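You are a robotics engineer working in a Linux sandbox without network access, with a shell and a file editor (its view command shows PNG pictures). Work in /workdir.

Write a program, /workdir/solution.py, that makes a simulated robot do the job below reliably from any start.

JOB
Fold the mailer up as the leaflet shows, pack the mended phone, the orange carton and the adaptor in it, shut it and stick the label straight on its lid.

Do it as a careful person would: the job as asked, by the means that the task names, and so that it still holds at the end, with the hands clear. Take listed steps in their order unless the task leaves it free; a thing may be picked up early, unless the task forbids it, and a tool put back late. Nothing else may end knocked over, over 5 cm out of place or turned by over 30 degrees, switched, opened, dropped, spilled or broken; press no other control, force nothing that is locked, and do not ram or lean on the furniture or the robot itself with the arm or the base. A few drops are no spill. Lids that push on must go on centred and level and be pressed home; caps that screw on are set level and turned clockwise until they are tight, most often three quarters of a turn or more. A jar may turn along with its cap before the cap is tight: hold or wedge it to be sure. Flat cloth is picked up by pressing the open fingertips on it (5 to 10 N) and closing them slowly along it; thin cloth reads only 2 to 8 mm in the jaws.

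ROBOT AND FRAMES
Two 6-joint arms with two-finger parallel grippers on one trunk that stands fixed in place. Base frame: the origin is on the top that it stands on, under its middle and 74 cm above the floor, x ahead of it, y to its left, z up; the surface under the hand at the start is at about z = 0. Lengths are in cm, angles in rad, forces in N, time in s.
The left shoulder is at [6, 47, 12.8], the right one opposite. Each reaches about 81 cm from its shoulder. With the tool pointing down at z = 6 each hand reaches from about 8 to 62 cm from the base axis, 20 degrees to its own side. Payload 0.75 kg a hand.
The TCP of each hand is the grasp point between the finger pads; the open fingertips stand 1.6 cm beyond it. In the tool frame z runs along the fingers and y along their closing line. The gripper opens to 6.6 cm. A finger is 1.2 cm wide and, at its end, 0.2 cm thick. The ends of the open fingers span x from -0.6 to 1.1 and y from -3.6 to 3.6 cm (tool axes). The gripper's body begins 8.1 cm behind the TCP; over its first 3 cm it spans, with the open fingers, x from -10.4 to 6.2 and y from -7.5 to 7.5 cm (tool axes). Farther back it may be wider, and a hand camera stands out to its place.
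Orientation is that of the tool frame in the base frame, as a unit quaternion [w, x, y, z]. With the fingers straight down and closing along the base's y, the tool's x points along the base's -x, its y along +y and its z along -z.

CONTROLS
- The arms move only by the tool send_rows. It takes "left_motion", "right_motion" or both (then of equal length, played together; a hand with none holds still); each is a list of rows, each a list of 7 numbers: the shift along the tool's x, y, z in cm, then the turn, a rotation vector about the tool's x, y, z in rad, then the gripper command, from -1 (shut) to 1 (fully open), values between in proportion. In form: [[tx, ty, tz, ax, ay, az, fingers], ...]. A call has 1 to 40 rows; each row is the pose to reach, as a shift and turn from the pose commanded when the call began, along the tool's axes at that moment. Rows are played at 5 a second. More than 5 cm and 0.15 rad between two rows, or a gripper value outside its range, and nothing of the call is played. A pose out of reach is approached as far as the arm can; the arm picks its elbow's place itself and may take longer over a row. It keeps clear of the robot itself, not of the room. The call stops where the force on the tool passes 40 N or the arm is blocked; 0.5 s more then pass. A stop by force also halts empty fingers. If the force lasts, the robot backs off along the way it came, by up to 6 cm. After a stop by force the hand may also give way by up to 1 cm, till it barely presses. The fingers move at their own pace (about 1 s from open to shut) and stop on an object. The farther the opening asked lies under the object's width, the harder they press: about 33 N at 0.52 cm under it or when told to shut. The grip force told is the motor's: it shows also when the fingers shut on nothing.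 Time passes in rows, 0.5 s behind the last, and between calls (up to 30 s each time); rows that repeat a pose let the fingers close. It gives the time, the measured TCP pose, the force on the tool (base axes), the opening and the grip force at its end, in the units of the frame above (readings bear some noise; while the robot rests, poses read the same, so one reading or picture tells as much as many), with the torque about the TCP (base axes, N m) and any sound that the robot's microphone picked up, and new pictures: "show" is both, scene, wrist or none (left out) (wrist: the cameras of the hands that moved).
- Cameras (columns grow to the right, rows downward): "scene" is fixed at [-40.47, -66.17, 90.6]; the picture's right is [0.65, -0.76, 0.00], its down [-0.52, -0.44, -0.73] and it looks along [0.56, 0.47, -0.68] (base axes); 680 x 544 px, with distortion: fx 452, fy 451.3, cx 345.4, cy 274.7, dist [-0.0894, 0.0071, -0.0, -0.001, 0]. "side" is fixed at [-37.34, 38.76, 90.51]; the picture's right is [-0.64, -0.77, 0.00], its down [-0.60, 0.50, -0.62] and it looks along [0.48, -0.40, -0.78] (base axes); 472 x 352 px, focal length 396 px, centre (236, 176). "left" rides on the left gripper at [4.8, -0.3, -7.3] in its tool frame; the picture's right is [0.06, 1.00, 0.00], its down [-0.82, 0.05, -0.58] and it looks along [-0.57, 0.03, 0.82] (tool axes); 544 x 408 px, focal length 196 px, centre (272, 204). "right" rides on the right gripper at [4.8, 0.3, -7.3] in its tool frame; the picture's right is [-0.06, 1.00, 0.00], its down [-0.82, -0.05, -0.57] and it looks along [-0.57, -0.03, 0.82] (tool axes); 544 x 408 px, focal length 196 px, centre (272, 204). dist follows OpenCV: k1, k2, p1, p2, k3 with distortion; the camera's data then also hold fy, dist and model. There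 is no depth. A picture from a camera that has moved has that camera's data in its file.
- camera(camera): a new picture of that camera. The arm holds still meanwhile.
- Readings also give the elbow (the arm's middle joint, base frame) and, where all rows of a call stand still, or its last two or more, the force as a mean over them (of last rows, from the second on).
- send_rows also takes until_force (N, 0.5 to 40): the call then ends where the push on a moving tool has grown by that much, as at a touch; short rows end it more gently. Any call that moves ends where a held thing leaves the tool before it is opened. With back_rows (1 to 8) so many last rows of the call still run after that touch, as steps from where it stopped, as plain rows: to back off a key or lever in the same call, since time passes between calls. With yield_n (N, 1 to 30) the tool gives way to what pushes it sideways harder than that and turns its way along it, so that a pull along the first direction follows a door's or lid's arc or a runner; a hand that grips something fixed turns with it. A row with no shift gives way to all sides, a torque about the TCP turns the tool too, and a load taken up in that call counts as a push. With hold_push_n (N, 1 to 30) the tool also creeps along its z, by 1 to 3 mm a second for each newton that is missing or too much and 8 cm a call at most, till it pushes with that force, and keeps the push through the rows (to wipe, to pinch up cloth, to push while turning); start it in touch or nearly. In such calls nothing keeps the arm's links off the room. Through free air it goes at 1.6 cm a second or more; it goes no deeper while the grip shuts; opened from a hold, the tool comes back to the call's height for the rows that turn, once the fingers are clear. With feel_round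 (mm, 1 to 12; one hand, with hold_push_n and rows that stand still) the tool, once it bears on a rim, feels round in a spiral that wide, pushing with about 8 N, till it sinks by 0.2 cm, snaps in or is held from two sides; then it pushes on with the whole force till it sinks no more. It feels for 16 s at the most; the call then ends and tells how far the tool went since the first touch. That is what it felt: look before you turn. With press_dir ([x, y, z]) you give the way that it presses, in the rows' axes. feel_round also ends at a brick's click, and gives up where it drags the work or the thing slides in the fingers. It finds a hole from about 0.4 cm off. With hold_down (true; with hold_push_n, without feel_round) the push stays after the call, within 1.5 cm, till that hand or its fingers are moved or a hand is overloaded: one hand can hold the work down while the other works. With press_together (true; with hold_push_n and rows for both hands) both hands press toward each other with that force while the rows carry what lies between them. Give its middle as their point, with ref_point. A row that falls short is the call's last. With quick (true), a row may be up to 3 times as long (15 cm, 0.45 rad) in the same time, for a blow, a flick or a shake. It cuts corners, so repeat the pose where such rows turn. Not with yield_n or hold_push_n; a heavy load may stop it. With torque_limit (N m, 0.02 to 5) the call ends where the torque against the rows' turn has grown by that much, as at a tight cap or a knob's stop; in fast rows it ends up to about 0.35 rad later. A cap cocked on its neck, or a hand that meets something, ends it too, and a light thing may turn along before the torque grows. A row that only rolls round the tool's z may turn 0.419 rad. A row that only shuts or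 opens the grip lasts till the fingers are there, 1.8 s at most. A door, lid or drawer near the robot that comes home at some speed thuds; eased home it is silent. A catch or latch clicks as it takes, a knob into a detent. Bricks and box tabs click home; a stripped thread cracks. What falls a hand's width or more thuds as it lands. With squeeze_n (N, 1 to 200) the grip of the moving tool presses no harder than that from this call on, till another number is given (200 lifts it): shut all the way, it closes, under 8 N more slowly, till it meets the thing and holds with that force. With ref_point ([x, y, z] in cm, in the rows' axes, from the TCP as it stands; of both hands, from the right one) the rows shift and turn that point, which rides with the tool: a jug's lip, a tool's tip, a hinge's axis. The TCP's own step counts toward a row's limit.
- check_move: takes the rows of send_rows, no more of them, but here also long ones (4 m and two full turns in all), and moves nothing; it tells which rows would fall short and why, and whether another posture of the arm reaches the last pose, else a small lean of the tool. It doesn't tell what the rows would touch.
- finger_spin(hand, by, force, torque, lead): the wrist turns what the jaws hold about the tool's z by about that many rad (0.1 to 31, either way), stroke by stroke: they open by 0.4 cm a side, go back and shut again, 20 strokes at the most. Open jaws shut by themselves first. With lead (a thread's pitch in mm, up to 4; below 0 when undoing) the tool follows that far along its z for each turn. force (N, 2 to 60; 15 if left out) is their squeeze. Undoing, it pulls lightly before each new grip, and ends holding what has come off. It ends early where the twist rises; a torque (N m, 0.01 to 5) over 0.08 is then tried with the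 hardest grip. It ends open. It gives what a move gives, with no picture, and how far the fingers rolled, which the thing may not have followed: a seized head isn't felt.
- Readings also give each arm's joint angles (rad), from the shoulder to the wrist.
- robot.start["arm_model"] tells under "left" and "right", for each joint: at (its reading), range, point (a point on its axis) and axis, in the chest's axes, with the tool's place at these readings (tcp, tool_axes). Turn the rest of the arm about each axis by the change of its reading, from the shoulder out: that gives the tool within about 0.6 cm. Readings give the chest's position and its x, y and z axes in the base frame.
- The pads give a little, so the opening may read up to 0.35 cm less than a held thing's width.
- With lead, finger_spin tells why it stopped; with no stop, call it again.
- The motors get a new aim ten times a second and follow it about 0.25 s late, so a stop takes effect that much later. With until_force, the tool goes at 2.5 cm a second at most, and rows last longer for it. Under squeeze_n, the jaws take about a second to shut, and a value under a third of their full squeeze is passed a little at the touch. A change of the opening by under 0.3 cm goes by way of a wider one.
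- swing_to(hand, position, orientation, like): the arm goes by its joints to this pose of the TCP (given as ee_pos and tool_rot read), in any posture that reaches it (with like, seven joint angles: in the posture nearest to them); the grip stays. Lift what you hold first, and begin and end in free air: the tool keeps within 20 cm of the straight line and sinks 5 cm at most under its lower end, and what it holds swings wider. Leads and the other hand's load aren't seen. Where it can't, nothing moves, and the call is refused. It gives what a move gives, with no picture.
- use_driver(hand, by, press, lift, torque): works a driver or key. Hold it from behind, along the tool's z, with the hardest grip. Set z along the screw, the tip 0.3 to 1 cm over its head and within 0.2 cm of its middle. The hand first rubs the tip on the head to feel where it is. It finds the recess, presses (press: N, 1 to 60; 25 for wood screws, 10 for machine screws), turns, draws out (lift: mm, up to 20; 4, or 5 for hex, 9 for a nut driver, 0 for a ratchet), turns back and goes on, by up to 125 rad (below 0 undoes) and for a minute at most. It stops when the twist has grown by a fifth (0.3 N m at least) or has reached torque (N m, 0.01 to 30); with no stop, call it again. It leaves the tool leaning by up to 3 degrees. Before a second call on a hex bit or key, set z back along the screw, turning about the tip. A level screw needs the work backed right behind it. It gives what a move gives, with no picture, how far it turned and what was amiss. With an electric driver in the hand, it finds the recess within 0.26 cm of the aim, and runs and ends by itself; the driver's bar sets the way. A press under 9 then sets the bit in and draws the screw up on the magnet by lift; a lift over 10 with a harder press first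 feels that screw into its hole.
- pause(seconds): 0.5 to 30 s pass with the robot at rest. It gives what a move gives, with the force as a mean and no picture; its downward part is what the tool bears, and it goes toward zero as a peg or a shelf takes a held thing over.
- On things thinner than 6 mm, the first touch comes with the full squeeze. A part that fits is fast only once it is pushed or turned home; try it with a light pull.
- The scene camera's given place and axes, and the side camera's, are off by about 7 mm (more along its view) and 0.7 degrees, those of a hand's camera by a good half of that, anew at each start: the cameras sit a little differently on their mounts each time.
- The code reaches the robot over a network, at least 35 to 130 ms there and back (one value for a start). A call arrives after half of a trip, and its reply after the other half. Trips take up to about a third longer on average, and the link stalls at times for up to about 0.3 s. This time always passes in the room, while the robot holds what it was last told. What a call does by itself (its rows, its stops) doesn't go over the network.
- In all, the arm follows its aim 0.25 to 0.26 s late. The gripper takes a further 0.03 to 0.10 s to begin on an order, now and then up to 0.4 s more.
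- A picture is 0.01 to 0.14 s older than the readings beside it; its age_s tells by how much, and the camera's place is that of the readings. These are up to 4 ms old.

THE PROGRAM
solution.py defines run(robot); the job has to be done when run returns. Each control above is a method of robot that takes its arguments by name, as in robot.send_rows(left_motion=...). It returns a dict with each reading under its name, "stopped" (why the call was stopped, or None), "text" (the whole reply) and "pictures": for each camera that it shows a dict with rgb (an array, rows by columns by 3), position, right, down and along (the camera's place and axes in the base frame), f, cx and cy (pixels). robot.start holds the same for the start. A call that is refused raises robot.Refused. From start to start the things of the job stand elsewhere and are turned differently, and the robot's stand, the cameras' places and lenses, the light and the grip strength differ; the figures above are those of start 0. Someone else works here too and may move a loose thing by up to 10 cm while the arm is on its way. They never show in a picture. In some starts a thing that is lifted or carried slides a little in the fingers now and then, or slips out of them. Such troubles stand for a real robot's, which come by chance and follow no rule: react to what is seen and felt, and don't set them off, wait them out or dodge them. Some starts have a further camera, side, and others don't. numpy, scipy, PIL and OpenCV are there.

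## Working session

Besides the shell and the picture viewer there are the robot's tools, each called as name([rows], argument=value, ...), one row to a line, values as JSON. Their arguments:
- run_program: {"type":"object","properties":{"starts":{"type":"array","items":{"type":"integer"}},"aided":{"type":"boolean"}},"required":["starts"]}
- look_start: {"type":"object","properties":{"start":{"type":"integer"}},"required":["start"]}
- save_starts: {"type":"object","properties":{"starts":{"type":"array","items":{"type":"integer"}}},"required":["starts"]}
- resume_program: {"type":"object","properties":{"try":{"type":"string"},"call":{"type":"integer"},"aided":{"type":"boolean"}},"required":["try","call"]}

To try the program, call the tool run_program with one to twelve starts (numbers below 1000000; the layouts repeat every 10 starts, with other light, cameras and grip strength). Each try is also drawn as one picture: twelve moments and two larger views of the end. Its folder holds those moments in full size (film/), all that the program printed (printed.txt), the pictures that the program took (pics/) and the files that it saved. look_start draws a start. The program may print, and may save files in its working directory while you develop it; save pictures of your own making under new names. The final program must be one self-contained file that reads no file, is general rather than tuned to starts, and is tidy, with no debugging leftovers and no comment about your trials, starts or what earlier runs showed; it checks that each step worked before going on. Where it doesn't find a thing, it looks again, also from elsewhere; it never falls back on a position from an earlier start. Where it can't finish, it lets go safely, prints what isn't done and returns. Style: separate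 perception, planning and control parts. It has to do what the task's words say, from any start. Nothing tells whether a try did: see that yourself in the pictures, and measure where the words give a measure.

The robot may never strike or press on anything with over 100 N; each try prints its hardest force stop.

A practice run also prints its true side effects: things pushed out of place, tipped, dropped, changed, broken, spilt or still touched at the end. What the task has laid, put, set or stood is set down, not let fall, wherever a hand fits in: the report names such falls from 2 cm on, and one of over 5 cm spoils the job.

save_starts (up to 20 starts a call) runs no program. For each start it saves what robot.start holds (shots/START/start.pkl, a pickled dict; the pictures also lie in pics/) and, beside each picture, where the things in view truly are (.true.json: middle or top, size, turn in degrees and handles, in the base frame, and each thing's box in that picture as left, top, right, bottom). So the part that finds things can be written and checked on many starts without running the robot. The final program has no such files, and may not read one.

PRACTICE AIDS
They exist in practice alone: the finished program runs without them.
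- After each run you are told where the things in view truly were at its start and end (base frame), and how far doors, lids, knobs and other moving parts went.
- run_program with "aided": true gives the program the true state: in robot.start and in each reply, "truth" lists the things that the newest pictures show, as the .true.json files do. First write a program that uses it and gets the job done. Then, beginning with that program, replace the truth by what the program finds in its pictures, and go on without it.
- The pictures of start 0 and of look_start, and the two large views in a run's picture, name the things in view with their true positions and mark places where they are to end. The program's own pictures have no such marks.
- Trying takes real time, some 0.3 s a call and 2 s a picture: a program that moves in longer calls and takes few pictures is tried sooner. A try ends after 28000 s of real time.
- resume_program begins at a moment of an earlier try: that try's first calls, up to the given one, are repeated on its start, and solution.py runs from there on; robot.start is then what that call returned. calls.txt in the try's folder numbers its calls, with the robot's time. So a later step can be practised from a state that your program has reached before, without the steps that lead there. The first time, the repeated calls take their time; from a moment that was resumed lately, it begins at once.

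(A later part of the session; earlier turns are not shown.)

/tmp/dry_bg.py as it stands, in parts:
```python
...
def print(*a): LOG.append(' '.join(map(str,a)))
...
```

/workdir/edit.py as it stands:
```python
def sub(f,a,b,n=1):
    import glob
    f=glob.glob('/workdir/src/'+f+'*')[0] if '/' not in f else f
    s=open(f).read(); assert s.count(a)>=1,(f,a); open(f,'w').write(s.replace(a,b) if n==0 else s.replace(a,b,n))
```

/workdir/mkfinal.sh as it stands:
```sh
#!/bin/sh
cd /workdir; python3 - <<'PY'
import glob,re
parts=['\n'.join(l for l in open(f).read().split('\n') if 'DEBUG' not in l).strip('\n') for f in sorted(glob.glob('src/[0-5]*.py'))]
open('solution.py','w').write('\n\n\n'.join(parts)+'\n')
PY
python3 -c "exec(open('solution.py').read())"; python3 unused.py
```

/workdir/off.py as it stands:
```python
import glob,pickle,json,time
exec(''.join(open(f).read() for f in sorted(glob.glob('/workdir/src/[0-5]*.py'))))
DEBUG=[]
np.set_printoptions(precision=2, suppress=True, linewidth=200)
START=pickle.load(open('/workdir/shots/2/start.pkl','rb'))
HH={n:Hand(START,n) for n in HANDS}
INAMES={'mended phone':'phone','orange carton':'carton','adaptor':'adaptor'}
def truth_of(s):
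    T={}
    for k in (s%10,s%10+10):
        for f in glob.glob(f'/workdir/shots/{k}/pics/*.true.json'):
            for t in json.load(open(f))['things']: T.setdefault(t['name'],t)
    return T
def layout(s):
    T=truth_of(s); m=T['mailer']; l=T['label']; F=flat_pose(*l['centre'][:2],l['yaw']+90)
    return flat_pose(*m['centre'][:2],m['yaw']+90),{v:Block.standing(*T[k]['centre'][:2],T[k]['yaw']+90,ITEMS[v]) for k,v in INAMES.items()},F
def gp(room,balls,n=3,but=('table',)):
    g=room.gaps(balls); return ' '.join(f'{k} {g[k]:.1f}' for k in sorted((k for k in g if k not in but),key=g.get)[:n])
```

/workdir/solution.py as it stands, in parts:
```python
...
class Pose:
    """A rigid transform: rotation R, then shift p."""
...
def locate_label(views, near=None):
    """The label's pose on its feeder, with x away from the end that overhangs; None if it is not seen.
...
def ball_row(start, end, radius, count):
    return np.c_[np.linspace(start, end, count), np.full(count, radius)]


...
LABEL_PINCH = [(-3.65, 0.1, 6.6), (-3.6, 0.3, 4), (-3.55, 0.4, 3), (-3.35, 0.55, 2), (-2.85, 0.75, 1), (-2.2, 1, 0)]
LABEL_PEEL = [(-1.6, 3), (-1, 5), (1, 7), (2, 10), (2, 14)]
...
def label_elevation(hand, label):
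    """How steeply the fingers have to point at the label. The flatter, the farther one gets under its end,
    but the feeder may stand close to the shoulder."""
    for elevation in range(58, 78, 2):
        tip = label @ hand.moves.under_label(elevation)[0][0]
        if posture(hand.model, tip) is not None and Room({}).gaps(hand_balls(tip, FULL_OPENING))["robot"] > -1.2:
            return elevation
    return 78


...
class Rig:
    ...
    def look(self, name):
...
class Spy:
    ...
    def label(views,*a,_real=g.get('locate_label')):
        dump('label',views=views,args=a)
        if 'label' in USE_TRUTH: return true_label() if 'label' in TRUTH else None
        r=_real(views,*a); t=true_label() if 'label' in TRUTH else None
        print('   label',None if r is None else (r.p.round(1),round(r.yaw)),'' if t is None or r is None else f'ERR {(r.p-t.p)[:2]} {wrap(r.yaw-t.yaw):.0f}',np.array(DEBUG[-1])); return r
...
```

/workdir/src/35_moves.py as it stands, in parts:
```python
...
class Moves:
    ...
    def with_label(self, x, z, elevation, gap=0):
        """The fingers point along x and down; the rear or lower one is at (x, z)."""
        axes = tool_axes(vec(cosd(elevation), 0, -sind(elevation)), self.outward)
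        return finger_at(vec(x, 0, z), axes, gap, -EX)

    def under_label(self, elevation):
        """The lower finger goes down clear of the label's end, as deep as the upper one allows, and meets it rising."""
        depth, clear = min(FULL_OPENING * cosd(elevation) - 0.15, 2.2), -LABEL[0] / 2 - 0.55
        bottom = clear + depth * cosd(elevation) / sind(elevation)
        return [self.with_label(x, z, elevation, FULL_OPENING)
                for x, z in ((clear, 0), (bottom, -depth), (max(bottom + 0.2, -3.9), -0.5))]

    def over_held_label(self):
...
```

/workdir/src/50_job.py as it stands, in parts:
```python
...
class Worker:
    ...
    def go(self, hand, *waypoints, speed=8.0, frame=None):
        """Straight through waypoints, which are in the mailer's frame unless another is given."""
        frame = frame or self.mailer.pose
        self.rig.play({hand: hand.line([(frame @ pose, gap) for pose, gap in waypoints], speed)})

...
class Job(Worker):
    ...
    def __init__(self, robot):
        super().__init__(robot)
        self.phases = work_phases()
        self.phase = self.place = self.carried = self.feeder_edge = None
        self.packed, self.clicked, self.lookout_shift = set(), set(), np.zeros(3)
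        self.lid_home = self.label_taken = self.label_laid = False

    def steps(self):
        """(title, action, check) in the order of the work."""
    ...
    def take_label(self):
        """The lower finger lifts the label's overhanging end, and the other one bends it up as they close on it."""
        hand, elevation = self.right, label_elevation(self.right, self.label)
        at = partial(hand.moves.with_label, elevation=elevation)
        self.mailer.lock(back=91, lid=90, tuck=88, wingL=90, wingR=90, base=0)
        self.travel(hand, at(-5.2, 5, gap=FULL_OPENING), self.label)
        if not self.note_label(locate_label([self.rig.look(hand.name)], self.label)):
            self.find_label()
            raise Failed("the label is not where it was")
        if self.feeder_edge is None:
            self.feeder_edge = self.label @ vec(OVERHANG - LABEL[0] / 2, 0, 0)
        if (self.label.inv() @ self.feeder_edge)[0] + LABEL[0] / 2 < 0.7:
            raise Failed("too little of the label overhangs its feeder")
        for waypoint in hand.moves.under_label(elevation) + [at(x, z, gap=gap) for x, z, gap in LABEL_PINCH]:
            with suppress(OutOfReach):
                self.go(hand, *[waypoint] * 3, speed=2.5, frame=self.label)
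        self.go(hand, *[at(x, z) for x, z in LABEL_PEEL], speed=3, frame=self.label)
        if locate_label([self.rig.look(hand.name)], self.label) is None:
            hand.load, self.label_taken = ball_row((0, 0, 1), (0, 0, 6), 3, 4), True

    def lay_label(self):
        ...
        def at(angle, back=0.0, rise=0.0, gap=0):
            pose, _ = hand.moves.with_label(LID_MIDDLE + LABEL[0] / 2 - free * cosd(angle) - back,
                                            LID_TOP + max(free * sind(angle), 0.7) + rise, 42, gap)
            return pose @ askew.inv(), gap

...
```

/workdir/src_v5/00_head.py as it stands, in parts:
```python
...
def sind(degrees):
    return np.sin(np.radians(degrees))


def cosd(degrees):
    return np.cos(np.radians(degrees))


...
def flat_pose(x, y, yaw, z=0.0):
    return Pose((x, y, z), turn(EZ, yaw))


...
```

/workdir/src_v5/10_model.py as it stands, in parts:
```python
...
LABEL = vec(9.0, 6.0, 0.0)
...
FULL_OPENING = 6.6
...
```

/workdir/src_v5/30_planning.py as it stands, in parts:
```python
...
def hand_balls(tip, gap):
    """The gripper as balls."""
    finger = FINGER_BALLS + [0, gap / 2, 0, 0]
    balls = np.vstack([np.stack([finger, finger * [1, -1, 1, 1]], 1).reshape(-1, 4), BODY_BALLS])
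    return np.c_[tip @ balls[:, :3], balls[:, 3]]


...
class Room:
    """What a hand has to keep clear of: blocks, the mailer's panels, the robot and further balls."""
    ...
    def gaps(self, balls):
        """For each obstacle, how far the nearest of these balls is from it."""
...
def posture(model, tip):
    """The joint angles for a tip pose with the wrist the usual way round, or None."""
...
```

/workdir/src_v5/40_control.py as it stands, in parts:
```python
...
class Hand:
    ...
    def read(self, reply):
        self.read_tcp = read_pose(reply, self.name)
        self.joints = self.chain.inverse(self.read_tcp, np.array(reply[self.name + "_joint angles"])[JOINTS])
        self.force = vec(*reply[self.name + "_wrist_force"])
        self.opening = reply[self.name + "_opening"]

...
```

run_program(starts=[312,322,307,317,308,304], aided=true)

```text
start 312: the program ran to its end; ended at 168 s after 124 calls; force stops 0; side effects: send label is still touched; picture: runs/139_start312/film.png
truly, at the start (base frame, cm): mailer middle [19.9, -4.8, 0.2], turned -102.0 degrees; mended phone middle [6.2, 21.9, 0.8], turned -108.0 degrees; mailer inside top [20.3, -4.9, 0.3], turned -102.0 degrees; orange carton middle [6.2, 33.3, 0.8], turned -110.0 degrees; adaptor middle [27.7, 23.9, 1.1], turned -108.0 degrees; label middle [24.0, -46.6, 7.5], turned -78.0 degrees; mailer lid middle [38.7, -8.9, 0.2], turned to -0.0 degrees (shut 90.0, open 0.0); mailer back wall middle [29.4, -6.9, 0.2], turned to -0.0 degrees (shut 90.0, open 0.0); mailer right lid wing middle [36.2, -20.5, 0.2], turned to 0.0 degrees (shut 90.0, open 0.0); mailer right back ear middle [26.6, -19.3, 0.2], turned to 0.0 degrees (shut 90.0, open 0.0); brown tape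 roll middle [54.5, 40.0, 2.4], turned -90.0 degrees; mailer tuck flap middle [47.7, -10.9, 0.2], turned to -0.0 degrees (shut 90.0, open 0.0); mailer left lid wing middle [41.3, 2.6, 0.2], turned to 0.0 degrees (shut 90.0, open 0.0); mailer right outer wall middle [17.0, -18.4, 0.2], turned to 0.0 degrees (shut 90.0, open 0.0); mailer left back ear middle [32.0, 5.6, 0.2], turned to 0.0 degrees (shut 90.0, open 0.0); mailer right wall top middle [16.1, -22.2, 0.2], turned to 0.0 degrees (shut 90.0, open 0.0)
truly, at the end (base frame, cm): mailer middle [19.9, -4.8, 0.2], turned -102.0 degrees; mended phone middle [6.2, 21.9, 0.8], turned -108.0 degrees; mailer inside top [20.3, -4.9, 0.3], turned -102.0 degrees; orange carton middle [6.2, 33.3, 0.8], turned -110.0 degrees; adaptor middle [27.7, 23.9, 1.1], turned -108.0 degrees; label middle [29.3, -45.7, 18.9], turned -79.0 degrees; label feeder middle [28.0, -45.7, 3.8], turned -78.0 degrees; mailer left inner wall middle [24.6, 16.3, 0.2], turned to 0.0 degrees (shut 90.0, open 0.0); leaflet middle [49.4, -51.1, 13.3], turned -83.0 degrees; mailer left wall top middle [23.7, 12.5, 0.2], turned to 0.0 degrees (shut 90.0, open 0.0); mailer left outer wall middle [22.9, 8.7, 0.2], turned to 0.0 degrees (shut 90.0, open 0.0); mailer left front ear middle [13.3, 9.7, 0.2], turned to -0.0 degrees (shut 90.0, open 0.0); mailer right inner wall middle [15.3, -25.9, 0.2], turned to 0.0 degrees (shut 90.0, open 0.0); mailer left back ear middle [32.0, 5.6, 0.2], turned to 0.0 degrees (shut 90.0, open 0.0); mailer right wall top middle [16.1, -22.2, 0.2], turned to 0.0 degrees (shut 90.0, open 0.0); mailer right back ear middle [26.6, -19.3, 0.2], turned to 0.0 degrees (shut 90.0, open 0.0)
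truly, parts that move: mailer lid turns from 90 (shut) to 0 (open) degrees: -0 at the start, -0 to -0 on the way, -0 at the end; mailer back wall turns from 90 (shut) to 0 (open) degrees: -0 at the start, -0 to -0 on the way, -0 at the end; mailer right lid wing turns from 90 (shut) to 0 (open) degrees: 0 at the start, 0 to 0 on the way, 0 at the end; mailer right back ear turns from 90 (shut) to 0 (open) degrees: 0 at the start, 0 to 0 on the way, 0 at the end; mailer tuck flap turns from 90 (shut) to 0 (open) degrees: -0 at the start, -0 to -0 on the way, -0 at the end; mailer left lid wing turns from 90 (shut) to 0 (open) degrees: 0 at the start, 0 to 0 on the way, 0 at the end; mailer right outer wall turns from 90 (shut) to 0 (open) degrees: 0 at the start, 0 to 0 on the way, 0 at the end; mailer left back ear turns from 90 (shut) to 0 (open) degrees: 0 at the start, 0 to 0 on the way, 0 at the end
mark 1 call 39
el 78 | (-0.45, 0) 0.00 z8.0 b 0.00 z7.6 | (-0.3, 0.35) 0.00 z8.3 b 0.00 z7.6 | (-0.3, -0.3) 0.00 z8.1 b 0.00 z7.6 | (0.3, -0.3) 0.80 z8.9 b 0.71 z7.6 | (0.3, 0.35) 1.71 z8.9 b 1.51 z7.6 | (0.45, 0) 2.29 z8.9 b 2.10 z7.6  | 0.3 0.35 taken True in hand [ 0.19 -0.04  3.11]

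start 322: the program crashed; ended at 130 s after 103 calls; force stops 1, the hardest at 57 N; side effects: send label is still touched; picture: runs/139_start322/film.png
truly, at the start (base frame, cm): mailer middle [19.9, -4.8, 0.2], turned -102.0 degrees; mended phone middle [6.2, 21.9, 0.8], turned -108.0 degrees; mailer inside top [20.3, -4.9, 0.3], turned -102.0 degrees; orange carton middle [6.2, 33.3, 0.8], turned -110.0 degrees; adaptor middle [27.7, 23.9, 1.1], turned -108.0 degrees; label middle [24.0, -46.6, 7.5], turned -78.0 degrees; mailer lid middle [38.7, -8.9, 0.2], turned to -0.0 degrees (shut 90.0, open 0.0); mailer back wall middle [29.4, -6.9, 0.2], turned to -0.0 degrees (shut 90.0, open 0.0); mailer right lid wing middle [36.2, -20.5, 0.2], turned to 0.0 degrees (shut 90.0, open 0.0); mailer right back ear middle [26.6, -19.3, 0.2], turned to 0.0 degrees (shut 90.0, open 0.0); mailer tuck flap middle [47.7, -10.9, 0.2], turned to -0.0 degrees (shut 90.0, open 0.0); mailer left lid wing middle [41.3, 2.6, 0.2], turned to 0.0 degrees (shut 90.0, open 0.0); mailer left back ear middle [32.0, 5.6, 0.2], turned to 0.0 degrees (shut 90.0, open 0.0); mailer left inner wall middle [24.6, 16.3, 0.2], turned to 0.0 degrees (shut 90.0, open 0.0); mailer left wall top middle [23.7, 12.5, 0.2], turned to 0.0 degrees (shut 90.0, open 0.0); mailer right outer wall middle [17.0, -18.4, 0.2], turned to 0.0 degrees (shut 90.0, open 0.0)
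truly, at the end (base frame, cm): mailer middle [19.9, -4.8, 0.2], turned -102.0 degrees; mended phone middle [6.2, 21.9, 0.8], turned -108.0 degrees; mailer inside top [20.3, -4.9, 0.3], turned -102.0 degrees; orange carton middle [6.2, 33.3, 0.8], turned -110.0 degrees; adaptor middle [27.7, 23.9, 1.1], turned -108.0 degrees; label middle [25.7, -46.3, 7.5], turned -78.0 degrees; label feeder middle [27.7, -45.8, 3.8], turned -78.0 degrees; mailer right inner wall middle [15.3, -25.9, 0.2], turned to 0.0 degrees (shut 90.0, open 0.0); leaflet middle [49.4, -51.1, 13.3], turned -83.0 degrees; mailer left inner wall middle [24.6, 16.3, 0.2], turned to 0.0 degrees (shut 90.0, open 0.0); mailer right wall top middle [16.1, -22.2, 0.2], turned to 0.0 degrees (shut 90.0, open 0.0); mailer left wall top middle [23.7, 12.5, 0.2], turned to 0.0 degrees (shut 90.0, open 0.0); mailer right back ear middle [26.6, -19.3, 0.2], turned to 0.0 degrees (shut 90.0, open 0.0); mailer right lid wing middle [36.2, -20.5, 0.2], turned to 0.0 degrees (shut 90.0, open 0.0); mailer left outer wall middle [22.9, 8.7, 0.2], turned to 0.0 degrees (shut 90.0, open 0.0); mailer right outer wall middle [17.0, -18.4, 0.2], turned to 0.0 degrees (shut 90.0, open 0.0)
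truly, parts that move: mailer lid turns from 90 (shut) to 0 (open) degrees: -0 at the start, -0 to -0 on the way, -0 at the end; mailer back wall turns from 90 (shut) to 0 (open) degrees: -0 at the start, -0 to -0 on the way, -0 at the end; mailer right lid wing turns from 90 (shut) to 0 (open) degrees: 0 at the start, 0 to 0 on the way, 0 at the end; mailer right back ear turns from 90 (shut) to 0 (open) degrees: 0 at the start, 0 to 0 on the way, 0 at the end; mailer tuck flap turns from 90 (shut) to 0 (open) degrees: -0 at the start, -0 to -0 on the way, -0 at the end; mailer left lid wing turns from 90 (shut) to 0 (open) degrees: 0 at the start, 0 to 0 on the way, 0 at the end; mailer left back ear turns from 90 (shut) to 0 (open) degrees: 0 at the start, 0 to 0 on the way, 0 at the end; mailer left inner wall turns from 90 (shut) to 0 (open) degrees: 0 at the start, 0 to 0 on the way, 0 at the end
mark 1 call 39
Traceback (most recent call last):
  File "solution.py", line 2741, in run
    with suppress(OutOfReach): job.go(hand,*[w]*3,speed=2.5,frame=F)
                               ~~~~~~^^^^^^^^^^^^^^^^^^^^^^^^^^^^^^^
  File "solution.py", line 1855, in go
    self.rig.play({hand: hand.line([(frame @ pose, gap) for pose, gap in waypoints], speed)})
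    ~~~~~~~~~~~~~^^^^^^^^^^^^^^^^^^^^^^^^^^^^^^^^^^^^^^^^^^^^^^^^^^^^^^^^^^^^^^^^^^^^^^^^^^^^
  File "solution.py", line 1775, in play
    rows = self.send(rows)
  File "solution.py", line 1798, in send
    self.give_in(f"a move ended early: {stopped}")
    ~~~~~~~~~~~~^^^^^^^^^^^^^^^^^^^^^^^^^^^^^^^^^^
  File "solution.py", line 1756, in give_in
    raise kind(trouble)
<run_path>.Failed: a move ended early: stopped in row 4 (right hand): the force on the tool passed its limit at 57 N (the readings are from after the stop); the commanded pose is now the measured one

start 307: the program ran to its end; ended at 160 s after 124 calls; force stops 0; side effects: send label is still touched; picture: runs/139_start307/film.png
truly, at the start (base frame, cm): mailer middle [16.4, -10.8, 0.2], turned -92.0 degrees; mended phone middle [5.5, 20.3, 0.8], turned -87.0 degrees; mailer inside top [16.8, -10.8, 0.3], turned -92.0 degrees; orange carton middle [19.4, 35.7, 0.8], turned -118.0 degrees; adaptor middle [18.6, 23.0, 1.1], turned -79.0 degrees; label middle [24.1, -40.2, 9.0], turned -82.0 degrees; mailer lid middle [35.6, -11.3, 0.2], turned to 0.0 degrees (shut 90.0, open 0.0); mailer back wall middle [26.1, -11.1, 0.2], turned to 0.0 degrees (shut 90.0, open 0.0); mailer right lid wing middle [35.3, -23.2, 0.2], turned to 0.0 degrees (shut 90.0, open 0.0); mailer tuck flap middle [44.8, -11.6, 0.2], turned to 0.0 degrees (shut 90.0, open 0.0); mailer left lid wing middle [36.0, 0.5, 0.2], turned to 0.0 degrees (shut 90.0, open 0.0); mailer right back ear middle [25.6, -23.8, 0.2], turned to 0.0 degrees (shut 90.0, open 0.0); mailer left back ear middle [26.3, 1.7, 0.2], turned to 0.0 degrees (shut 90.0, open 0.0); mailer right outer wall middle [16.0, -24.7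, 0.2], turned to 0.0 degrees (shut 90.0, open 0.0); mailer left outer wall middle [16.7, 3.1, 0.2], turned to 0.0 degrees (shut 90.0, open 0.0); mailer right wall top middle [15.9, -28.6, 0.2], turned to 0.0 degrees (shut 90.0, open 0.0)
truly, at the end (base frame, cm): mailer middle [16.4, -10.8, 0.2], turned -92.0 degrees; mended phone middle [5.5, 20.3, 0.8], turned -87.0 degrees; mailer inside top [16.8, -10.8, 0.3], turned -92.0 degrees; orange carton middle [19.4, 35.7, 0.8], turned -118.0 degrees; adaptor middle [18.6, 23.0, 1.1], turned -79.0 degrees; label middle [25.8, -40.0, 18.8], turned -82.0 degrees; label feeder middle [27.4, -39.9, 3.8], turned -82.0 degrees; mailer right inner wall middle [15.8, -32.4, 0.2], turned to 0.0 degrees (shut 90.0, open 0.0); mailer right wall top middle [15.9, -28.6, 0.2], turned to 0.0 degrees (shut 90.0, open 0.0); mailer right back ear middle [25.6, -23.8, 0.2], turned to 0.0 degrees (shut 90.0, open 0.0); mailer right outer wall middle [16.0, -24.7, 0.2], turned to 0.0 degrees (shut 90.0, open 0.0); leaflet middle [50.2, -46.8, 13.3], turned -89.0 degrees; mailer left inner wall middle [17.0, 10.8, 0.2], turned to 0.0 degrees (shut 90.0, open 0.0); mailer right lid wing middle [35.3, -23.2, 0.2], turned to 0.0 degrees (shut 90.0, open 0.0); mailer left wall top middle [16.9, 7.0, 0.2], turned to 0.0 degrees (shut 90.0, open 0.0); mailer right front ear middle [6.5, -23.3, 0.2], turned to 0.0 degrees (shut 90.0, open 0.0)
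truly, parts that move: mailer lid turns from 90 (shut) to 0 (open) degrees: 0 at the start, 0 to 0 on the way, 0 at the end; mailer back wall turns from 90 (shut) to 0 (open) degrees: 0 at the start, 0 to 0 on the way, 0 at the end; mailer right lid wing turns from 90 (shut) to 0 (open) degrees: 0 at the start, 0 to 0 on the way, 0 at the end; mailer tuck flap turns from 90 (shut) to 0 (open) degrees: 0 at the start, 0 to 0 on the way, 0 at the end; mailer left lid wing turns from 90 (shut) to 0 (open) degrees: 0 at the start, 0 to 0 on the way, 0 at the end; mailer right back ear turns from 90 (shut) to 0 (open) degrees: 0 at the start, 0 to 0 on the way, 0 at the end; mailer left back ear turns from 90 (shut) to 0 (open) degrees: 0 at the start, 0 to 0 on the way, 0 at the end; mailer right outer wall turns from 90 (shut) to 0 (open) degrees: 0 at the start, 0 to 0 on the way, 0 at the end
mark 1 call 39
el 74 | (-0.45, 0) 0.00 z10.6 b 0.00 z10.6 | (-0.3, 0.35) 0.00 z10.6 b 0.00 z10.6 | (-0.3, -0.3) 0.00 z10.6 b 0.00 z10.6 | (0.3, -0.3) 0.00 z10.6 b 0.00 z10.6 | (0.3, 0.35) 0.00 z10.6 b 0.00 z10.6 | (0.45, 0) 0.00 z10.6 b 0.00 z10.6  | -0.45 0 taken True in hand [ 0.09 -0.39  2.93]

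start 317: the program ran to its end; ended at 160 s after 124 calls; force stops 0; side effects: send label is still touched; picture: runs/139_start317/film.png
truly, at the start (base frame, cm): mailer middle [16.4, -10.8, 0.2], turned -92.0 degrees; mended phone middle [5.5, 20.3, 0.8], turned -87.0 degrees; mailer inside top [16.8, -10.8, 0.3], turned -92.0 degrees; orange carton middle [19.4, 35.7, 0.8], turned -118.0 degrees; adaptor middle [18.6, 23.0, 1.1], turned -79.0 degrees; label middle [24.1, -40.2, 9.0], turned -82.0 degrees; mailer lid middle [35.6, -11.3, 0.2], turned to 0.0 degrees (shut 90.0, open 0.0); mailer back wall middle [26.1, -11.1, 0.2], turned to 0.0 degrees (shut 90.0, open 0.0); mailer left lid wing middle [36.0, 0.5, 0.2], turned to 0.0 degrees (shut 90.0, open 0.0); mailer right lid wing middle [35.3, -23.2, 0.2], turned to 0.0 degrees (shut 90.0, open 0.0); mailer tuck flap middle [44.8, -11.6, 0.2], turned to 0.0 degrees (shut 90.0, open 0.0); mailer left back ear middle [26.3, 1.7, 0.2], turned to 0.0 degrees (shut 90.0, open 0.0); mailer right back ear middle [25.6, -23.8, 0.2], turned to 0.0 degrees (shut 90.0, open 0.0); mailer left inner wall middle [17.0, 10.8, 0.2], turned to 0.0 degrees (shut 90.0, open 0.0); mailer left wall top middle [16.9, 7.0, 0.2], turned to 0.0 degrees (shut 90.0, open 0.0); mailer right outer wall middle [16.0, -24.7, 0.2], turned to 0.0 degrees (shut 90.0, open 0.0)
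truly, at the end (base frame, cm): mailer middle [16.4, -10.8, 0.2], turned -92.0 degrees; mended phone middle [5.5, 20.3, 0.8], turned -87.0 degrees; mailer inside top [16.8, -10.8, 0.3], turned -92.0 degrees; orange carton middle [19.4, 35.7, 0.8], turned -118.0 degrees; adaptor middle [18.6, 23.0, 1.1], turned -79.0 degrees; label middle [26.8, -39.9, 18.9], turned -82.0 degrees; label feeder middle [27.4, -39.9, 3.8], turned -82.0 degrees; mailer right inner wall middle [15.8, -32.4, 0.2], turned to 0.0 degrees (shut 90.0, open 0.0); mailer right wall top middle [15.9, -28.6, 0.2], turned to 0.0 degrees (shut 90.0, open 0.0); mailer right back ear middle [25.6, -23.8, 0.2], turned to 0.0 degrees (shut 90.0, open 0.0); leaflet middle [50.2, -46.8, 13.3], turned -89.0 degrees; mailer right outer wall middle [16.0, -24.7, 0.2], turned to 0.0 degrees (shut 90.0, open 0.0); mailer left inner wall middle [17.0, 10.8, 0.2], turned to 0.0 degrees (shut 90.0, open 0.0); mailer right lid wing middle [35.3, -23.2, 0.2], turned to 0.0 degrees (shut 90.0, open 0.0); mailer left wall top middle [16.9, 7.0, 0.2], turned to 0.0 degrees (shut 90.0, open 0.0); mailer right front ear middle [6.5, -23.3, 0.2], turned to 0.0 degrees (shut 90.0, open 0.0)
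truly, parts that move: mailer lid turns from 90 (shut) to 0 (open) degrees: 0 at the start, 0 to 0 on the way, 0 at the end; mailer back wall turns from 90 (shut) to 0 (open) degrees: 0 at the start, 0 to 0 on the way, 0 at the end; mailer left lid wing turns from 90 (shut) to 0 (open) degrees: 0 at the start, 0 to 0 on the way, 0 at the end; mailer right lid wing turns from 90 (shut) to 0 (open) degrees: 0 at the start, 0 to 0 on the way, 0 at the end; mailer tuck flap turns from 90 (shut) to 0 (open) degrees: 0 at the start, 0 to 0 on the way, 0 at the end; mailer left back ear turns from 90 (shut) to 0 (open) degrees: 0 at the start, 0 to 0 on the way, 0 at the end; mailer right back ear turns from 90 (shut) to 0 (open) degrees: 0 at the start, 0 to 0 on the way, 0 at the end; mailer left inner wall turns from 90 (shut) to 0 (open) degrees: 0 at the start, 0 to 0 on the way, 0 at the end
mark 1 call 39
el 74 | (-0.45, 0) 0.00 z10.6 b 0.00 z10.6 | (-0.3, 0.35) 0.00 z10.6 b 0.00 z10.6 | (-0.3, -0.3) 0.00 z10.6 b 0.00 z10.6 | (0.3, -0.3) 0.00 z10.6 b 0.00 z10.6 | (0.3, 0.35) 0.00 z10.6 b 0.00 z10.6 | (0.45, 0) 0.00 z10.6 b 0.00 z10.6  | 0.45 0 taken True in hand [ 0.33 -0.3   2.78]

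start 308: the program ran to its end; ended at 168 s after 139 calls; force stops 0; side effects: send label is still touched; picture: runs/139_start308/film.png
truly, at the start (base frame, cm): mailer middle [17.7, -13.5, 0.2], turned -56.0 degrees; mended phone middle [4.7, 22.7, 0.8], turned -65.0 degrees; mailer inside top [18.0, -13.2, 0.3], turned -56.0 degrees; orange carton middle [19.8, 30.6, 0.8], turned -80.0 degrees; adaptor middle [25.9, 20.4, 1.1], turned -87.0 degrees; label middle [23.8, -50.4, 7.5], turned -77.0 degrees; mailer right back ear middle [32.8, -18.7, 0.2], turned to 0.0 degrees (shut 90.0, open 0.0); mailer right lid wing middle [40.3, -12.5, 0.2], turned to 0.0 degrees (shut 90.0, open 0.0); mailer right wall top middle [27.7, -28.2, 0.2], turned to 0.0 degrees (shut 90.0, open 0.0); mailer right outer wall middle [25.5, -25.0, 0.2], turned to 0.0 degrees (shut 90.0, open 0.0); mailer right inner wall middle [29.8, -31.4, 0.2], turned to 0.0 degrees (shut 90.0, open 0.0); mailer left lid wing middle [27.0, 7.2, 0.2], turned to 0.0 degrees (shut 90.0, open 0.0); mailer tuck flap middle [41.2, 2.5, 0.2], turned to -0.0 degrees (shut 90.0, open 0.0); mailer back wall middle [25.7, -8.0, 0.2], turned to -0.0 degrees (shut 90.0, open 0.0); mailer lid middle [33.6, -2.7, 0.2], turned to -0.0 degrees (shut 90.0, open 0.0); mailer right front ear middle [16.9, -29.4, 0.2], turned to -0.0 degrees (shut 90.0, open 0.0)
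truly, at the end (base frame, cm): mailer middle [17.7, -13.5, 0.2], turned -56.0 degrees; mended phone middle [4.7, 22.7, 0.8], turned -65.0 degrees; mailer inside top [18.0, -13.2, 0.3], turned -56.0 degrees; orange carton middle [19.8, 30.6, 0.8], turned -80.0 degrees; adaptor middle [25.9, 20.4, 1.1], turned -87.0 degrees; label middle [26.6, -49.6, 19.6], turned -77.0 degrees; label feeder middle [27.5, -49.5, 3.8], turned -77.0 degrees; leaflet middle [48.8, -48.6, 13.3], turned -83.0 degrees; mailer right inner wall middle [29.8, -31.4, 0.2], turned to 0.0 degrees (shut 90.0, open 0.0); mailer right wall top middle [27.7, -28.2, 0.2], turned to 0.0 degrees (shut 90.0, open 0.0); mailer left lid wing middle [27.0, 7.2, 0.2], turned to 0.0 degrees (shut 90.0, open 0.0); mailer right front ear middle [16.9, -29.4, 0.2], turned to -0.0 degrees (shut 90.0, open 0.0); mailer right outer wall middle [25.5, -25.0, 0.2], turned to 0.0 degrees (shut 90.0, open 0.0); mailer left back ear middle [18.4, 2.5, 0.2], turned to 0.0 degrees (shut 90.0, open 0.0); mailer left inner wall middle [5.6, 4.4, 0.2], turned to 0.0 degrees (shut 90.0, open 0.0); mailer left wall top middle [7.7, 1.3, 0.2], turned to 0.0 degrees (shut 90.0, open 0.0)
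truly, parts that move: mailer right back ear turns from 90 (shut) to 0 (open) degrees: 0 at the start, 0 to 0 on the way, 0 at the end; mailer right lid wing turns from 90 (shut) to 0 (open) degrees: 0 at the start, 0 to 0 on the way, 0 at the end; mailer right wall top turns from 90 (shut) to 0 (open) degrees: 0 at the start, 0 to 0 on the way, 0 at the end; mailer right outer wall turns from 90 (shut) to 0 (open) degrees: 0 at the start, 0 to 0 on the way, 0 at the end; mailer right inner wall turns from 90 (shut) to 0 (open) degrees: 0 at the start, 0 to 0 on the way, 0 at the end; mailer left lid wing turns from 90 (shut) to 0 (open) degrees: 0 at the start, 0 to 0 on the way, 0 at the end; mailer tuck flap turns from 90 (shut) to 0 (open) degrees: -0 at the start, -0 to -0 on the way, -0 at the end; mailer back wall turns from 90 (shut) to 0 (open) degrees: -0 at the start, -0 to -0 on the way, -0 at the end
mark 1 call 39
el 70 | (-0.45, 0) 0.00 z7.6 b 0.00 z7.6 | (-0.3, 0.35) 0.00 z7.6 b 0.00 z7.6 | (-0.3, -0.3) 0.12 z8.7 b 0.00 z7.6 | (0.3, -0.3) 0.22 z9.5 b 0.00 z7.6 | (0.3, 0.35) 0.22 z10.0 b 0.00 z7.6 | (0.45, 0) 0.53 z9.7 b 0.00 z7.6  | 0.3 -0.3 taken True in hand [0.2  0.26 1.82]

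start 304: the program crashed; ended at 128 s after 93 calls; force stops 1, the hardest at 48 N; side effects: send label is still touched; picture: runs/139_start304/film.png
truly, at the start (base frame, cm): mailer middle [17.5, -6.2, 0.2], turned -90.0 degrees; mended phone middle [5.6, 23.2, 0.8], turned -80.0 degrees; mailer inside top [17.9, -6.2, 0.3], turned -90.0 degrees; orange carton middle [15.2, 32.7, 0.8], turned -48.0 degrees; adaptor middle [33.2, 15.6, 1.1], turned -78.0 degrees; label middle [29.4, -33.5, 7.5], turned -90.0 degrees; mailer back wall middle [27.3, -6.2, 0.2], turned to -0.0 degrees (shut 90.0, open 0.0); mailer right back ear middle [27.1, -18.9, 0.2], turned to 0.0 degrees (shut 90.0, open 0.0); mailer lid middle [36.8, -6.2, 0.2], turned to -0.0 degrees (shut 90.0, open 0.0); mailer right lid wing middle [36.8, -18.0, 0.2], turned to 0.0 degrees (shut 90.0, open 0.0); mailer right outer wall middle [17.5, -20.1, 0.2], turned to 0.0 degrees (shut 90.0, open 0.0); mailer left back ear middle [27.1, 6.6, 0.2], turned to 0.0 degrees (shut 90.0, open 0.0); mailer right wall top middle [17.5, -23.9, 0.2], turned to 0.0 degrees (shut 90.0, open 0.0); mailer left lid wing middle [36.8, 5.7, 0.2], turned to 0.0 degrees (shut 90.0, open 0.0); mailer tuck flap middle [46.0, -6.2, 0.2], turned to -0.0 degrees (shut 90.0, open 0.0); mailer front wall middle [7.9, -6.1, 0.2], turned to 0.0 degrees (shut 90.0, open 0.0)
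truly, at the end (base frame, cm): mailer middle [17.5, -6.2, 0.2], turned -90.0 degrees; mended phone middle [5.6, 23.2, 0.8], turned -80.0 degrees; mailer inside top [17.9, -6.2, 0.3], turned -90.0 degrees; orange carton middle [15.2, 32.7, 0.8], turned -48.0 degrees; adaptor middle [33.2, 15.6, 1.1], turned -78.0 degrees; label middle [29.4, -33.5, 7.3], turned -90.0 degrees; label feeder middle [33.2, -33.4, 3.8], turned -90.0 degrees; mailer right inner wall middle [17.5, -27.8, 0.2], turned to 0.0 degrees (shut 90.0, open 0.0); mailer right wall top middle [17.5, -23.9, 0.2], turned to 0.0 degrees (shut 90.0, open 0.0); mailer right back ear middle [27.1, -18.9, 0.2], turned to 0.0 degrees (shut 90.0, open 0.0); mailer right outer wall middle [17.5, -20.1, 0.2], turned to 0.0 degrees (shut 90.0, open 0.0); mailer right lid wing middle [36.8, -18.0, 0.2], turned to 0.0 degrees (shut 90.0, open 0.0); mailer right front ear middle [8.0, -18.9, 0.2], turned to -0.0 degrees (shut 90.0, open 0.0); mailer left inner wall middle [17.6, 15.5, 0.2], turned to 0.0 degrees (shut 90.0, open 0.0); leaflet middle [51.1, -49.6, 13.3], turned -92.0 degrees; mailer left wall top middle [17.6, 11.6, 0.2], turned to 0.0 degrees (shut 90.0, open 0.0)
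truly, parts that move: mailer back wall turns from 90 (shut) to 0 (open) degrees: -0 at the start, -0 to -0 on the way, -0 at the end; mailer right back ear turns from 90 (shut) to 0 (open) degrees: 0 at the start, 0 to 0 on the way, 0 at the end; mailer lid turns from 90 (shut) to 0 (open) degrees: -0 at the start, -0 to -0 on the way, -0 at the end; mailer right lid wing turns from 90 (shut) to 0 (open) degrees: 0 at the start, 0 to 0 on the way, 0 at the end; mailer right outer wall turns from 90 (shut) to 0 (open) degrees: 0 at the start, 0 to 0 on the way, 0 at the end; mailer left back ear turns from 90 (shut) to 0 (open) degrees: 0 at the start, 0 to 0 on the way, 0 at the end; mailer right wall top turns from 90 (shut) to 0 (open) degrees: 0 at the start, 0 to 0 on the way, 0 at the end; mailer left lid wing turns from 90 (shut) to 0 (open) degrees: 0 at the start, 0 to 0 on the way, 0 at the end
mark 1 call 41
Traceback (most recent call last):
  File "solution.py", line 2741, in run
    with suppress(OutOfReach): job.go(hand,*[w]*3,speed=2.5,frame=F)
                               ~~~~~~^^^^^^^^^^^^^^^^^^^^^^^^^^^^^^^
  File "solution.py", line 1855, in go
    self.rig.play({hand: hand.line([(frame @ pose, gap) for pose, gap in waypoints], speed)})
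    ~~~~~~~~~~~~~^^^^^^^^^^^^^^^^^^^^^^^^^^^^^^^^^^^^^^^^^^^^^^^^^^^^^^^^^^^^^^^^^^^^^^^^^^^^
  File "solution.py", line 1775, in play
    rows = self.send(rows)
  File "solution.py", line 1798, in send
    self.give_in(f"a move ended early: {stopped}")
    ~~~~~~~~~~~~^^^^^^^^^^^^^^^^^^^^^^^^^^^^^^^^^^
  File "solution.py", line 1756, in give_in
    raise kind(trouble)
<run_path>.Failed: a move ended early: stopped in row 5 (right hand): the force on the tool passed its limit at 48 N (the readings are from after the stop); the commanded pose is now the measured one
```

```bash
cd /workdir; python - <<'E'
import cv2,glob,numpy as np
a=sorted(glob.glob('runs/139_start304/snap_*')); b=sorted(glob.glob('runs/139_start308/snap_*')); print(len(a),len(b), sorted(glob.glob('runs/139_start304/film/*'))[-3:])
fs=[a[0],a[2],a[4],a[6]]+[b[0],b[2],b[4],b[6]]
ims=[cv2.resize(cv2.imread(f)[10:260,150:400],None,fx=1.3,fy=1.3) for f in fs]
cv2.imwrite('pics/a.png',np.vstack([np.hstack(ims[:4]),np.hstack(ims[4:])]))
E
tail -12 runs/139_start304/calls.txt | tr '\n' ';'; grep ">>" runs/139_start308/log.txt | head -5 | cut -c1-250; grep "label (" runs/139_start30[48]/log.txt | cut -c1-150
```

```text
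8 12 ['runs/139_start304/film/09_103s.png', 'runs/139_start304/film/10_118s.png', 'runs/139_start304/film/11_128s.png']
82 115.1 s send_rows;83 116.5 s send_rows;84 116.7 s camera;85 117.8 s send_rows;86 118.8 s send_rows;87 119.9 s send_rows;88 122.3 s send_rows;89 122.4 s camera;90 123.3 s send_rows;91 123.4 s camera;92 126.5 s send_rows;93 128.0 s send_rows;   >> call 43 right hand out of reach, approached as far as the arm can: row 2 (row 2: the arm would meet the robot's body; short by 0.5 cm and 0.0 rad)
   >> call 49 right hand out of reach, approached as far as the arm can: row 3 (row 3: the arm would meet the robot's body; short by 0.4 cm and 0.0 rad)
   >> call 57 right hand out of reach, approached as far as the arm can: row 4 (row 4: the arm would meet the robot's body; short by 0.6 cm and 0.0 rad)
   >> call 70 right hand out of reach, approached as far as the arm can: row 2 (row 2: the arm would meet the robot's body; short by 0.8 cm and 0.0 rad)
   >> call 76 right hand out of reach, approached as far as the arm can: row 3 (row 3: the arm would meet the robot's body; short by 0.6 cm and 0.0 rad)
runs/139_start304/log.txt:   label (array([ 29.7, -33.2,   7.5]), 1) ERR [0.29 0.29] 1 [1.91 1.  ]
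runs/139_start304/log.txt:   label (array([ 29.6, -33.2,   7.5]), 0) ERR [0.23 0.3 ] 0 [1.43 1.  ]
runs/139_start304/log.txt:   label (array([ 29.6, -33.2,   7.5]), 0) ERR [0.24 0.32] 0 [1.41 1.  ]
runs/139_start304/log.txt:   label (array([ 29.6, -33.2,   7.5]), 0) ERR [0.2  0.29] 0 [1.42 1.  ]
runs/139_start304/log.txt:   label (array([ 29.6, -33.2,   7.5]), 0) ERR [0.24 0.31] 0 [1.41 1.  ]
runs/139_start304/log.txt:   label (array([ 29.6, -33.2,   7.5]), 0) ERR [0.22 0.31] 0 [1.43 1.  ]
runs/139_start308/log.txt:   label (array([ 23.9, -50.1,   7.5]), 13) ERR [0.11 0.3 ] 0 [1.41 1.  ]
runs/139_start308/log.txt:   label (array([ 23.9, -50.1,   7.5]), 13) ERR [0.12 0.34] -0 [1.31 1.  ]
runs/139_start308/log.txt:   label (array([ 23.9, -50.1,   7.5]), 13) ERR [0.11 0.33] -0 [1.31 1.  ]
runs/139_start308/log.txt:   label (array([ 23.9, -50.1,   7.5]), 13) ERR [0.1  0.32] -0 [1.3 1. ]
runs/139_start308/log.txt:   label (array([ 23.9, -50.1,   7.5]), 13) ERR [0.11 0.32] 0 [1.29 1.  ]
runs/139_start308/log.txt:   label (array([ 23.9, -50.1,   7.5]), 13) ERR [0.12 0.3 ] 0 [1.3 1. ]
runs/139_start308/log.txt:   label (array([ 23.9, -50.1,   7.5]), 13) ERR [0.11 0.31] -0 [1.3 1. ]
runs/139_start308/log.txt:   label (array([ 23.9, -50.1,   7.5]), 13) ERR [0.15 0.35] -0 [1.3 1. ]
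```

View /workdir/pics/a.png

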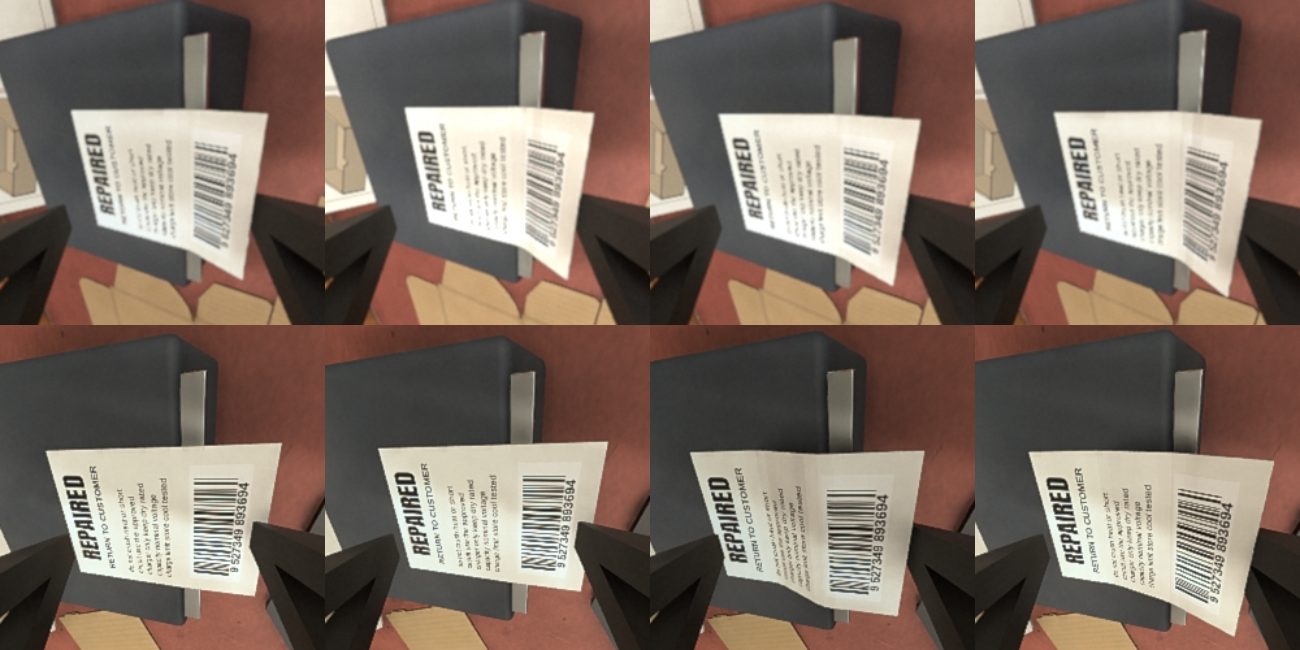

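```bash
cd /workdir; python - <<'E'
exec(open('/workdir/edit.py').read())
sub('35','''        depth, clear = min(FULL_OPENING * cosd(elevation) - 0.15, 2.2), -LABEL[0] / 2 - 0.55
        bottom = clear + depth * cosd(elevation) / sind(elevation)
        return [self.with_label(x, z, elevation, FULL_OPENING)
                for x, z in ((clear, 0), (bottom, -depth), (max(bottom + 0.2, -3.9), -0.5))]
''','''        depth, end = min(FULL_OPENING * cosd(elevation) - 0.15, 2.2), -LABEL[0] / 2
        bottom = end + min(depth * cosd(elevation) / sind(elevation) - 0.55, 0.4)
        return [self.with_label(x, z, elevation, FULL_OPENING)
                for x, z in ((end - 0.6, -0.4), (bottom, -depth), (end + 0.6, -0.55))]
''')
E
cat > /tmp/k.py <<'E'
exec(open('/workdir/off.py').read())
L=[(29.2,-42.6,-37),(26.1,-48.7,-8),(24,-46.6,12),(26.4,-45.7,21),(29.4,-33.5,0),(26.9,-36.3,-9),(27.7,-48.2,-34),(24.1,-40.2,8),(23.8,-50.4,13),(26.3,-40.2,27),(23.5,-47,0)]
h=HH['right']
for k,(x,y,yaw) in enumerate(L):
    F=flat_pose(x,y,yaw,7.5); row=''
    for el in (78,76,74,72,70,66,62,58):
        g=[Room({}).gaps(hand_balls(F@wp[0],6.6))["robot"] if posture(h.model,F@wp[0]) is not None else -9 for wp in h.moves.under_label(el)[:2]]
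        row+=f' {el}:{g[0]:4.1f}/{g[1]:4.1f}'
    print(k,row)
E
python /tmp/k.py; grep -c ">>" runs/138_start*/log.txt runs/139_start*/log.txt; grep ">>" runs/138_start408/log.txt | cut -c1-200
```

```text
0  78: 7.2/ 7.1 76: 7.1/ 6.9 74: 6.9/ 6.7 72: 6.7/ 6.6 70: 6.6/ 6.4 66: 6.3/ 6.2 62: 6.0/ 6.0 58: 5.5/ 5.6
1  78: 0.7/ 0.6 76: 0.3/ 0.2 74:-0.1/-0.2 72:-0.5/-0.5 70:-0.9/-0.8 66:-1.7/-1.5 62:-2.5/-2.2 58:-3.3/-2.9
2  78:-1.1/-1.3 76:-1.5/-1.7 74:-1.8/-2.1 72:-2.2/-2.4 70:-2.6/-2.8 66:-3.4/-3.4 62:-4.1/-4.1 58:-4.9/-4.7
3  78: 1.3/ 1.2 76: 0.9/ 0.8 74: 0.6/ 0.5 72: 0.2/ 0.2 70:-0.1/-0.1 66:-0.8/-0.6 62:-1.5/-1.2 58:-2.1/-1.8
4  78: 8.0/ 8.0 76: 7.7/ 7.8 74: 7.4/ 7.5 72: 7.1/ 7.3 70: 6.9/ 7.1 66: 6.3/ 6.6 62: 5.8/ 6.1 58: 5.3/ 5.7
5  78: 5.5/ 5.4 76: 5.2/ 5.1 74: 5.0/ 4.9 72: 4.7/ 4.7 70: 4.5/ 4.5 66: 4.1/ 4.2 62: 3.6/ 3.8 58: 3.3/ 3.4
6  78: 3.3/ 3.2 76: 3.0/ 2.9 74: 2.8/ 2.7 72: 2.5/ 2.4 70: 2.2/ 2.2 66: 1.7/ 1.8 62: 1.2/ 1.3 58: 0.8/ 0.9
7  78:-0.0/-0.2 76:-0.4/-0.6 74:-0.8/-0.9 72:-1.2/-1.3 70:-1.6/-1.6 66:-2.3/-2.2 62:-3.1/-2.9 58:-3.8/-3.5
8  78:-0.1/-0.3 76:-0.4/-0.7 74:-0.7/-1.0 72:-1.0/-1.3 70:-1.3/-1.5 66:-1.9/-2.0 62:-2.4/-2.5 58:-2.9/-2.9
9  78: 1.8/ 1.7 76: 1.4/ 1.4 74: 1.0/ 1.0 72: 0.6/ 0.7 70: 0.2/ 0.4 66:-0.6/-0.2 62:-1.3/-0.9 58:-2.0/-1.6
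10  78:-1.5/-1.7 76:-1.9/-2.1 74:-2.3/-2.5 72:-2.7/-2.9 70:-3.1/-3.3 66:-3.9/-3.9 62:-4.7/-4.7 58:-5.5/-5.4
runs/138_start302/log.txt:0
runs/138_start400/log.txt:0
runs/138_start401/log.txt:0
runs/138_start403/log.txt:0
runs/138_start408/log.txt:3
runs/138_start409/log.txt:0
runs/139_start304/log.txt:1
runs/139_start307/log.txt:0
runs/139_start308/log.txt:8
runs/139_start312/log.txt:0
runs/139_start317/log.txt:0
runs/139_start322/log.txt:1
   >> call 43 right hand out of reach, approached as far as the arm can: row 4 (row 4: the arm would meet the robot's body; short by 0.7 cm and 0.0 rad)
   >> call 56 right hand out of reach, approached as far as the arm can: row 4 (row 4: the arm would meet the robot's body; short by 0.7 cm and 0.0 rad)
   >> call 69 right hand out of reach, approached as far as the arm can: row 4 (row 4: the arm would meet the robot's body; short by 0.7 cm and 0.0 rad)
```

```bash
cd /workdir; python - <<'E'
exec(open('/workdir/edit.py').read())
sub('35','''    """How steeply the fingers have to point at the label. The flatter, the farther one gets under its end,
    but the feeder may stand close to the shoulder."""
    for elevation in range(58, 78, 2):
        tip = label @ hand.moves.under_label(elevation)[0][0]
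        if posture(hand.model, tip) is not None and Room({}).gaps(hand_balls(tip, FULL_OPENING))["robot"] > -1.2:
            return elevation
    return 78
''','''    """The flatter the fingers point, the farther they get under the label; but the shoulder may be in the way."""
    def has_room(waypoint):
        tip, gap = label @ waypoint[0], waypoint[1]
        return posture(hand.model, tip) is not None and Room({}).gaps(hand_balls(tip, gap))["robot"] > -0.7

    return next((angle for angle in range(58, 78, 2) if all(map(has_room, hand.moves.under_label(angle)))), 78)
''')
sub('50','''        for waypoint in hand.moves.under_label(elevation) + [at(x, z, gap=gap) for x, z, gap in LABEL_PINCH]:
            with suppress(OutOfReach):
                self.go(hand, *[waypoint] * 3, speed=2.5, frame=self.label)
        self.go(hand, *[at(x, z) for x, z in LABEL_PEEL], speed=3, frame=self.label)
        if locate_label([self.rig.look(hand.name)], self.label) is None:
            hand.load, self.label_taken = ball_row((0, 0, 1), (0, 0, 6), 3, 4), True
''','''        frame = self.label @ Pose((0.3 * (self.label_misses % 2), 0, 0))  # after a miss, reach a little farther
        for waypoint in hand.moves.under_label(elevation) + [at(x, z, gap=gap) for x, z, gap in LABEL_PINCH]:
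            with suppress(OutOfReach):
                self.go(hand, *[waypoint] * 3, speed=2.5, frame=frame)
        self.go(hand, *[at(x, z) for x, z in LABEL_PEEL], speed=3, frame=frame)
        if locate_label([self.rig.look(hand.name)], self.label):
            self.label_misses += 1
        else:
            hand.load, self.label_taken = ball_row((0, 0, 1), (0, 0, 6), 3, 4), True
''')
sub('50','''        self.lid_home = self.label_taken = self.label_laid = False
''','''        self.lid_home = self.label_taken = self.label_laid = False
        self.label_misses = 0
''')
E
grep -n "def note_label" -B22 -A12 src/50_job.py; sed -n '/^def run/,$p' src/50_job.py; ./mkfinal.sh; wc -l solution.py
```

```text
256-        self.lookout_shift = turn(EZ, 100) @ self.lookout_shift if self.lookout_shift.any() else 3.5 * EX
257-
258-    def find_items(self, names):
259-        for views in self.lookout_views(self.left):
260-            found = {name: locate_item(name, views, self.mailer) for name in names}
261-            self.blocks.update({name: block for name, block in found.items() if block})
262-            names = [name for name in names if not found[name]]
263-            if not names:
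264-                return
265-        raise Failed(f"the {names[0]} is nowhere to be seen")
266-
267-    def block(self, name):
268-        if name not in self.blocks:
269-            self.find_items([name])
270-        return self.blocks[name]
271-
272-    def find_label(self):
273-        for views in self.lookout_views(self.right):
274-            if self.note_label(locate_label(views)):
275-                return
276-        raise Failed("the label is nowhere to be seen")
277-
278:    def note_label(self, label):
279-        """Until the label has been touched, it also tells where its feeder is."""
280-        self.label = label or self.label
281-        if label and self.feeder_edge is None:
282-            middle = label @ vec(FEEDER_BEHIND_LABEL - OVERHANG / 2, 0, 0)
283-            self.blocks["feeder"] = Block.standing(*middle[:2], label.yaw, FEEDER + (OVERHANG, 0, 0))
284-        return label
285-
286-    # -- bringing the mailer to where it is worked on --
287-
288-    def keep_in_place(self):
289-        """Brings the mailer back if it has been pushed far off."""
290-        if self.phase and not self.mailer.is_near(self.place, 4, 12) and not self.lid_home:
def run(robot):
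    job = Job(robot)
    steps = job.steps()
    for number, step in enumerate(steps):
        try:
            job.attempt(*step)
        except TROUBLES as trouble:
            print(f"Given up, as {trouble}. Not done: {'; '.join(title for title, *_ in steps[number:])}.")
            break
    else:
        print("The mailer is folded, packed, shut and labelled.")
    job.finish()
unused: ['run', '__matmul__', '_']
long lines: []
2568 solution.py
```

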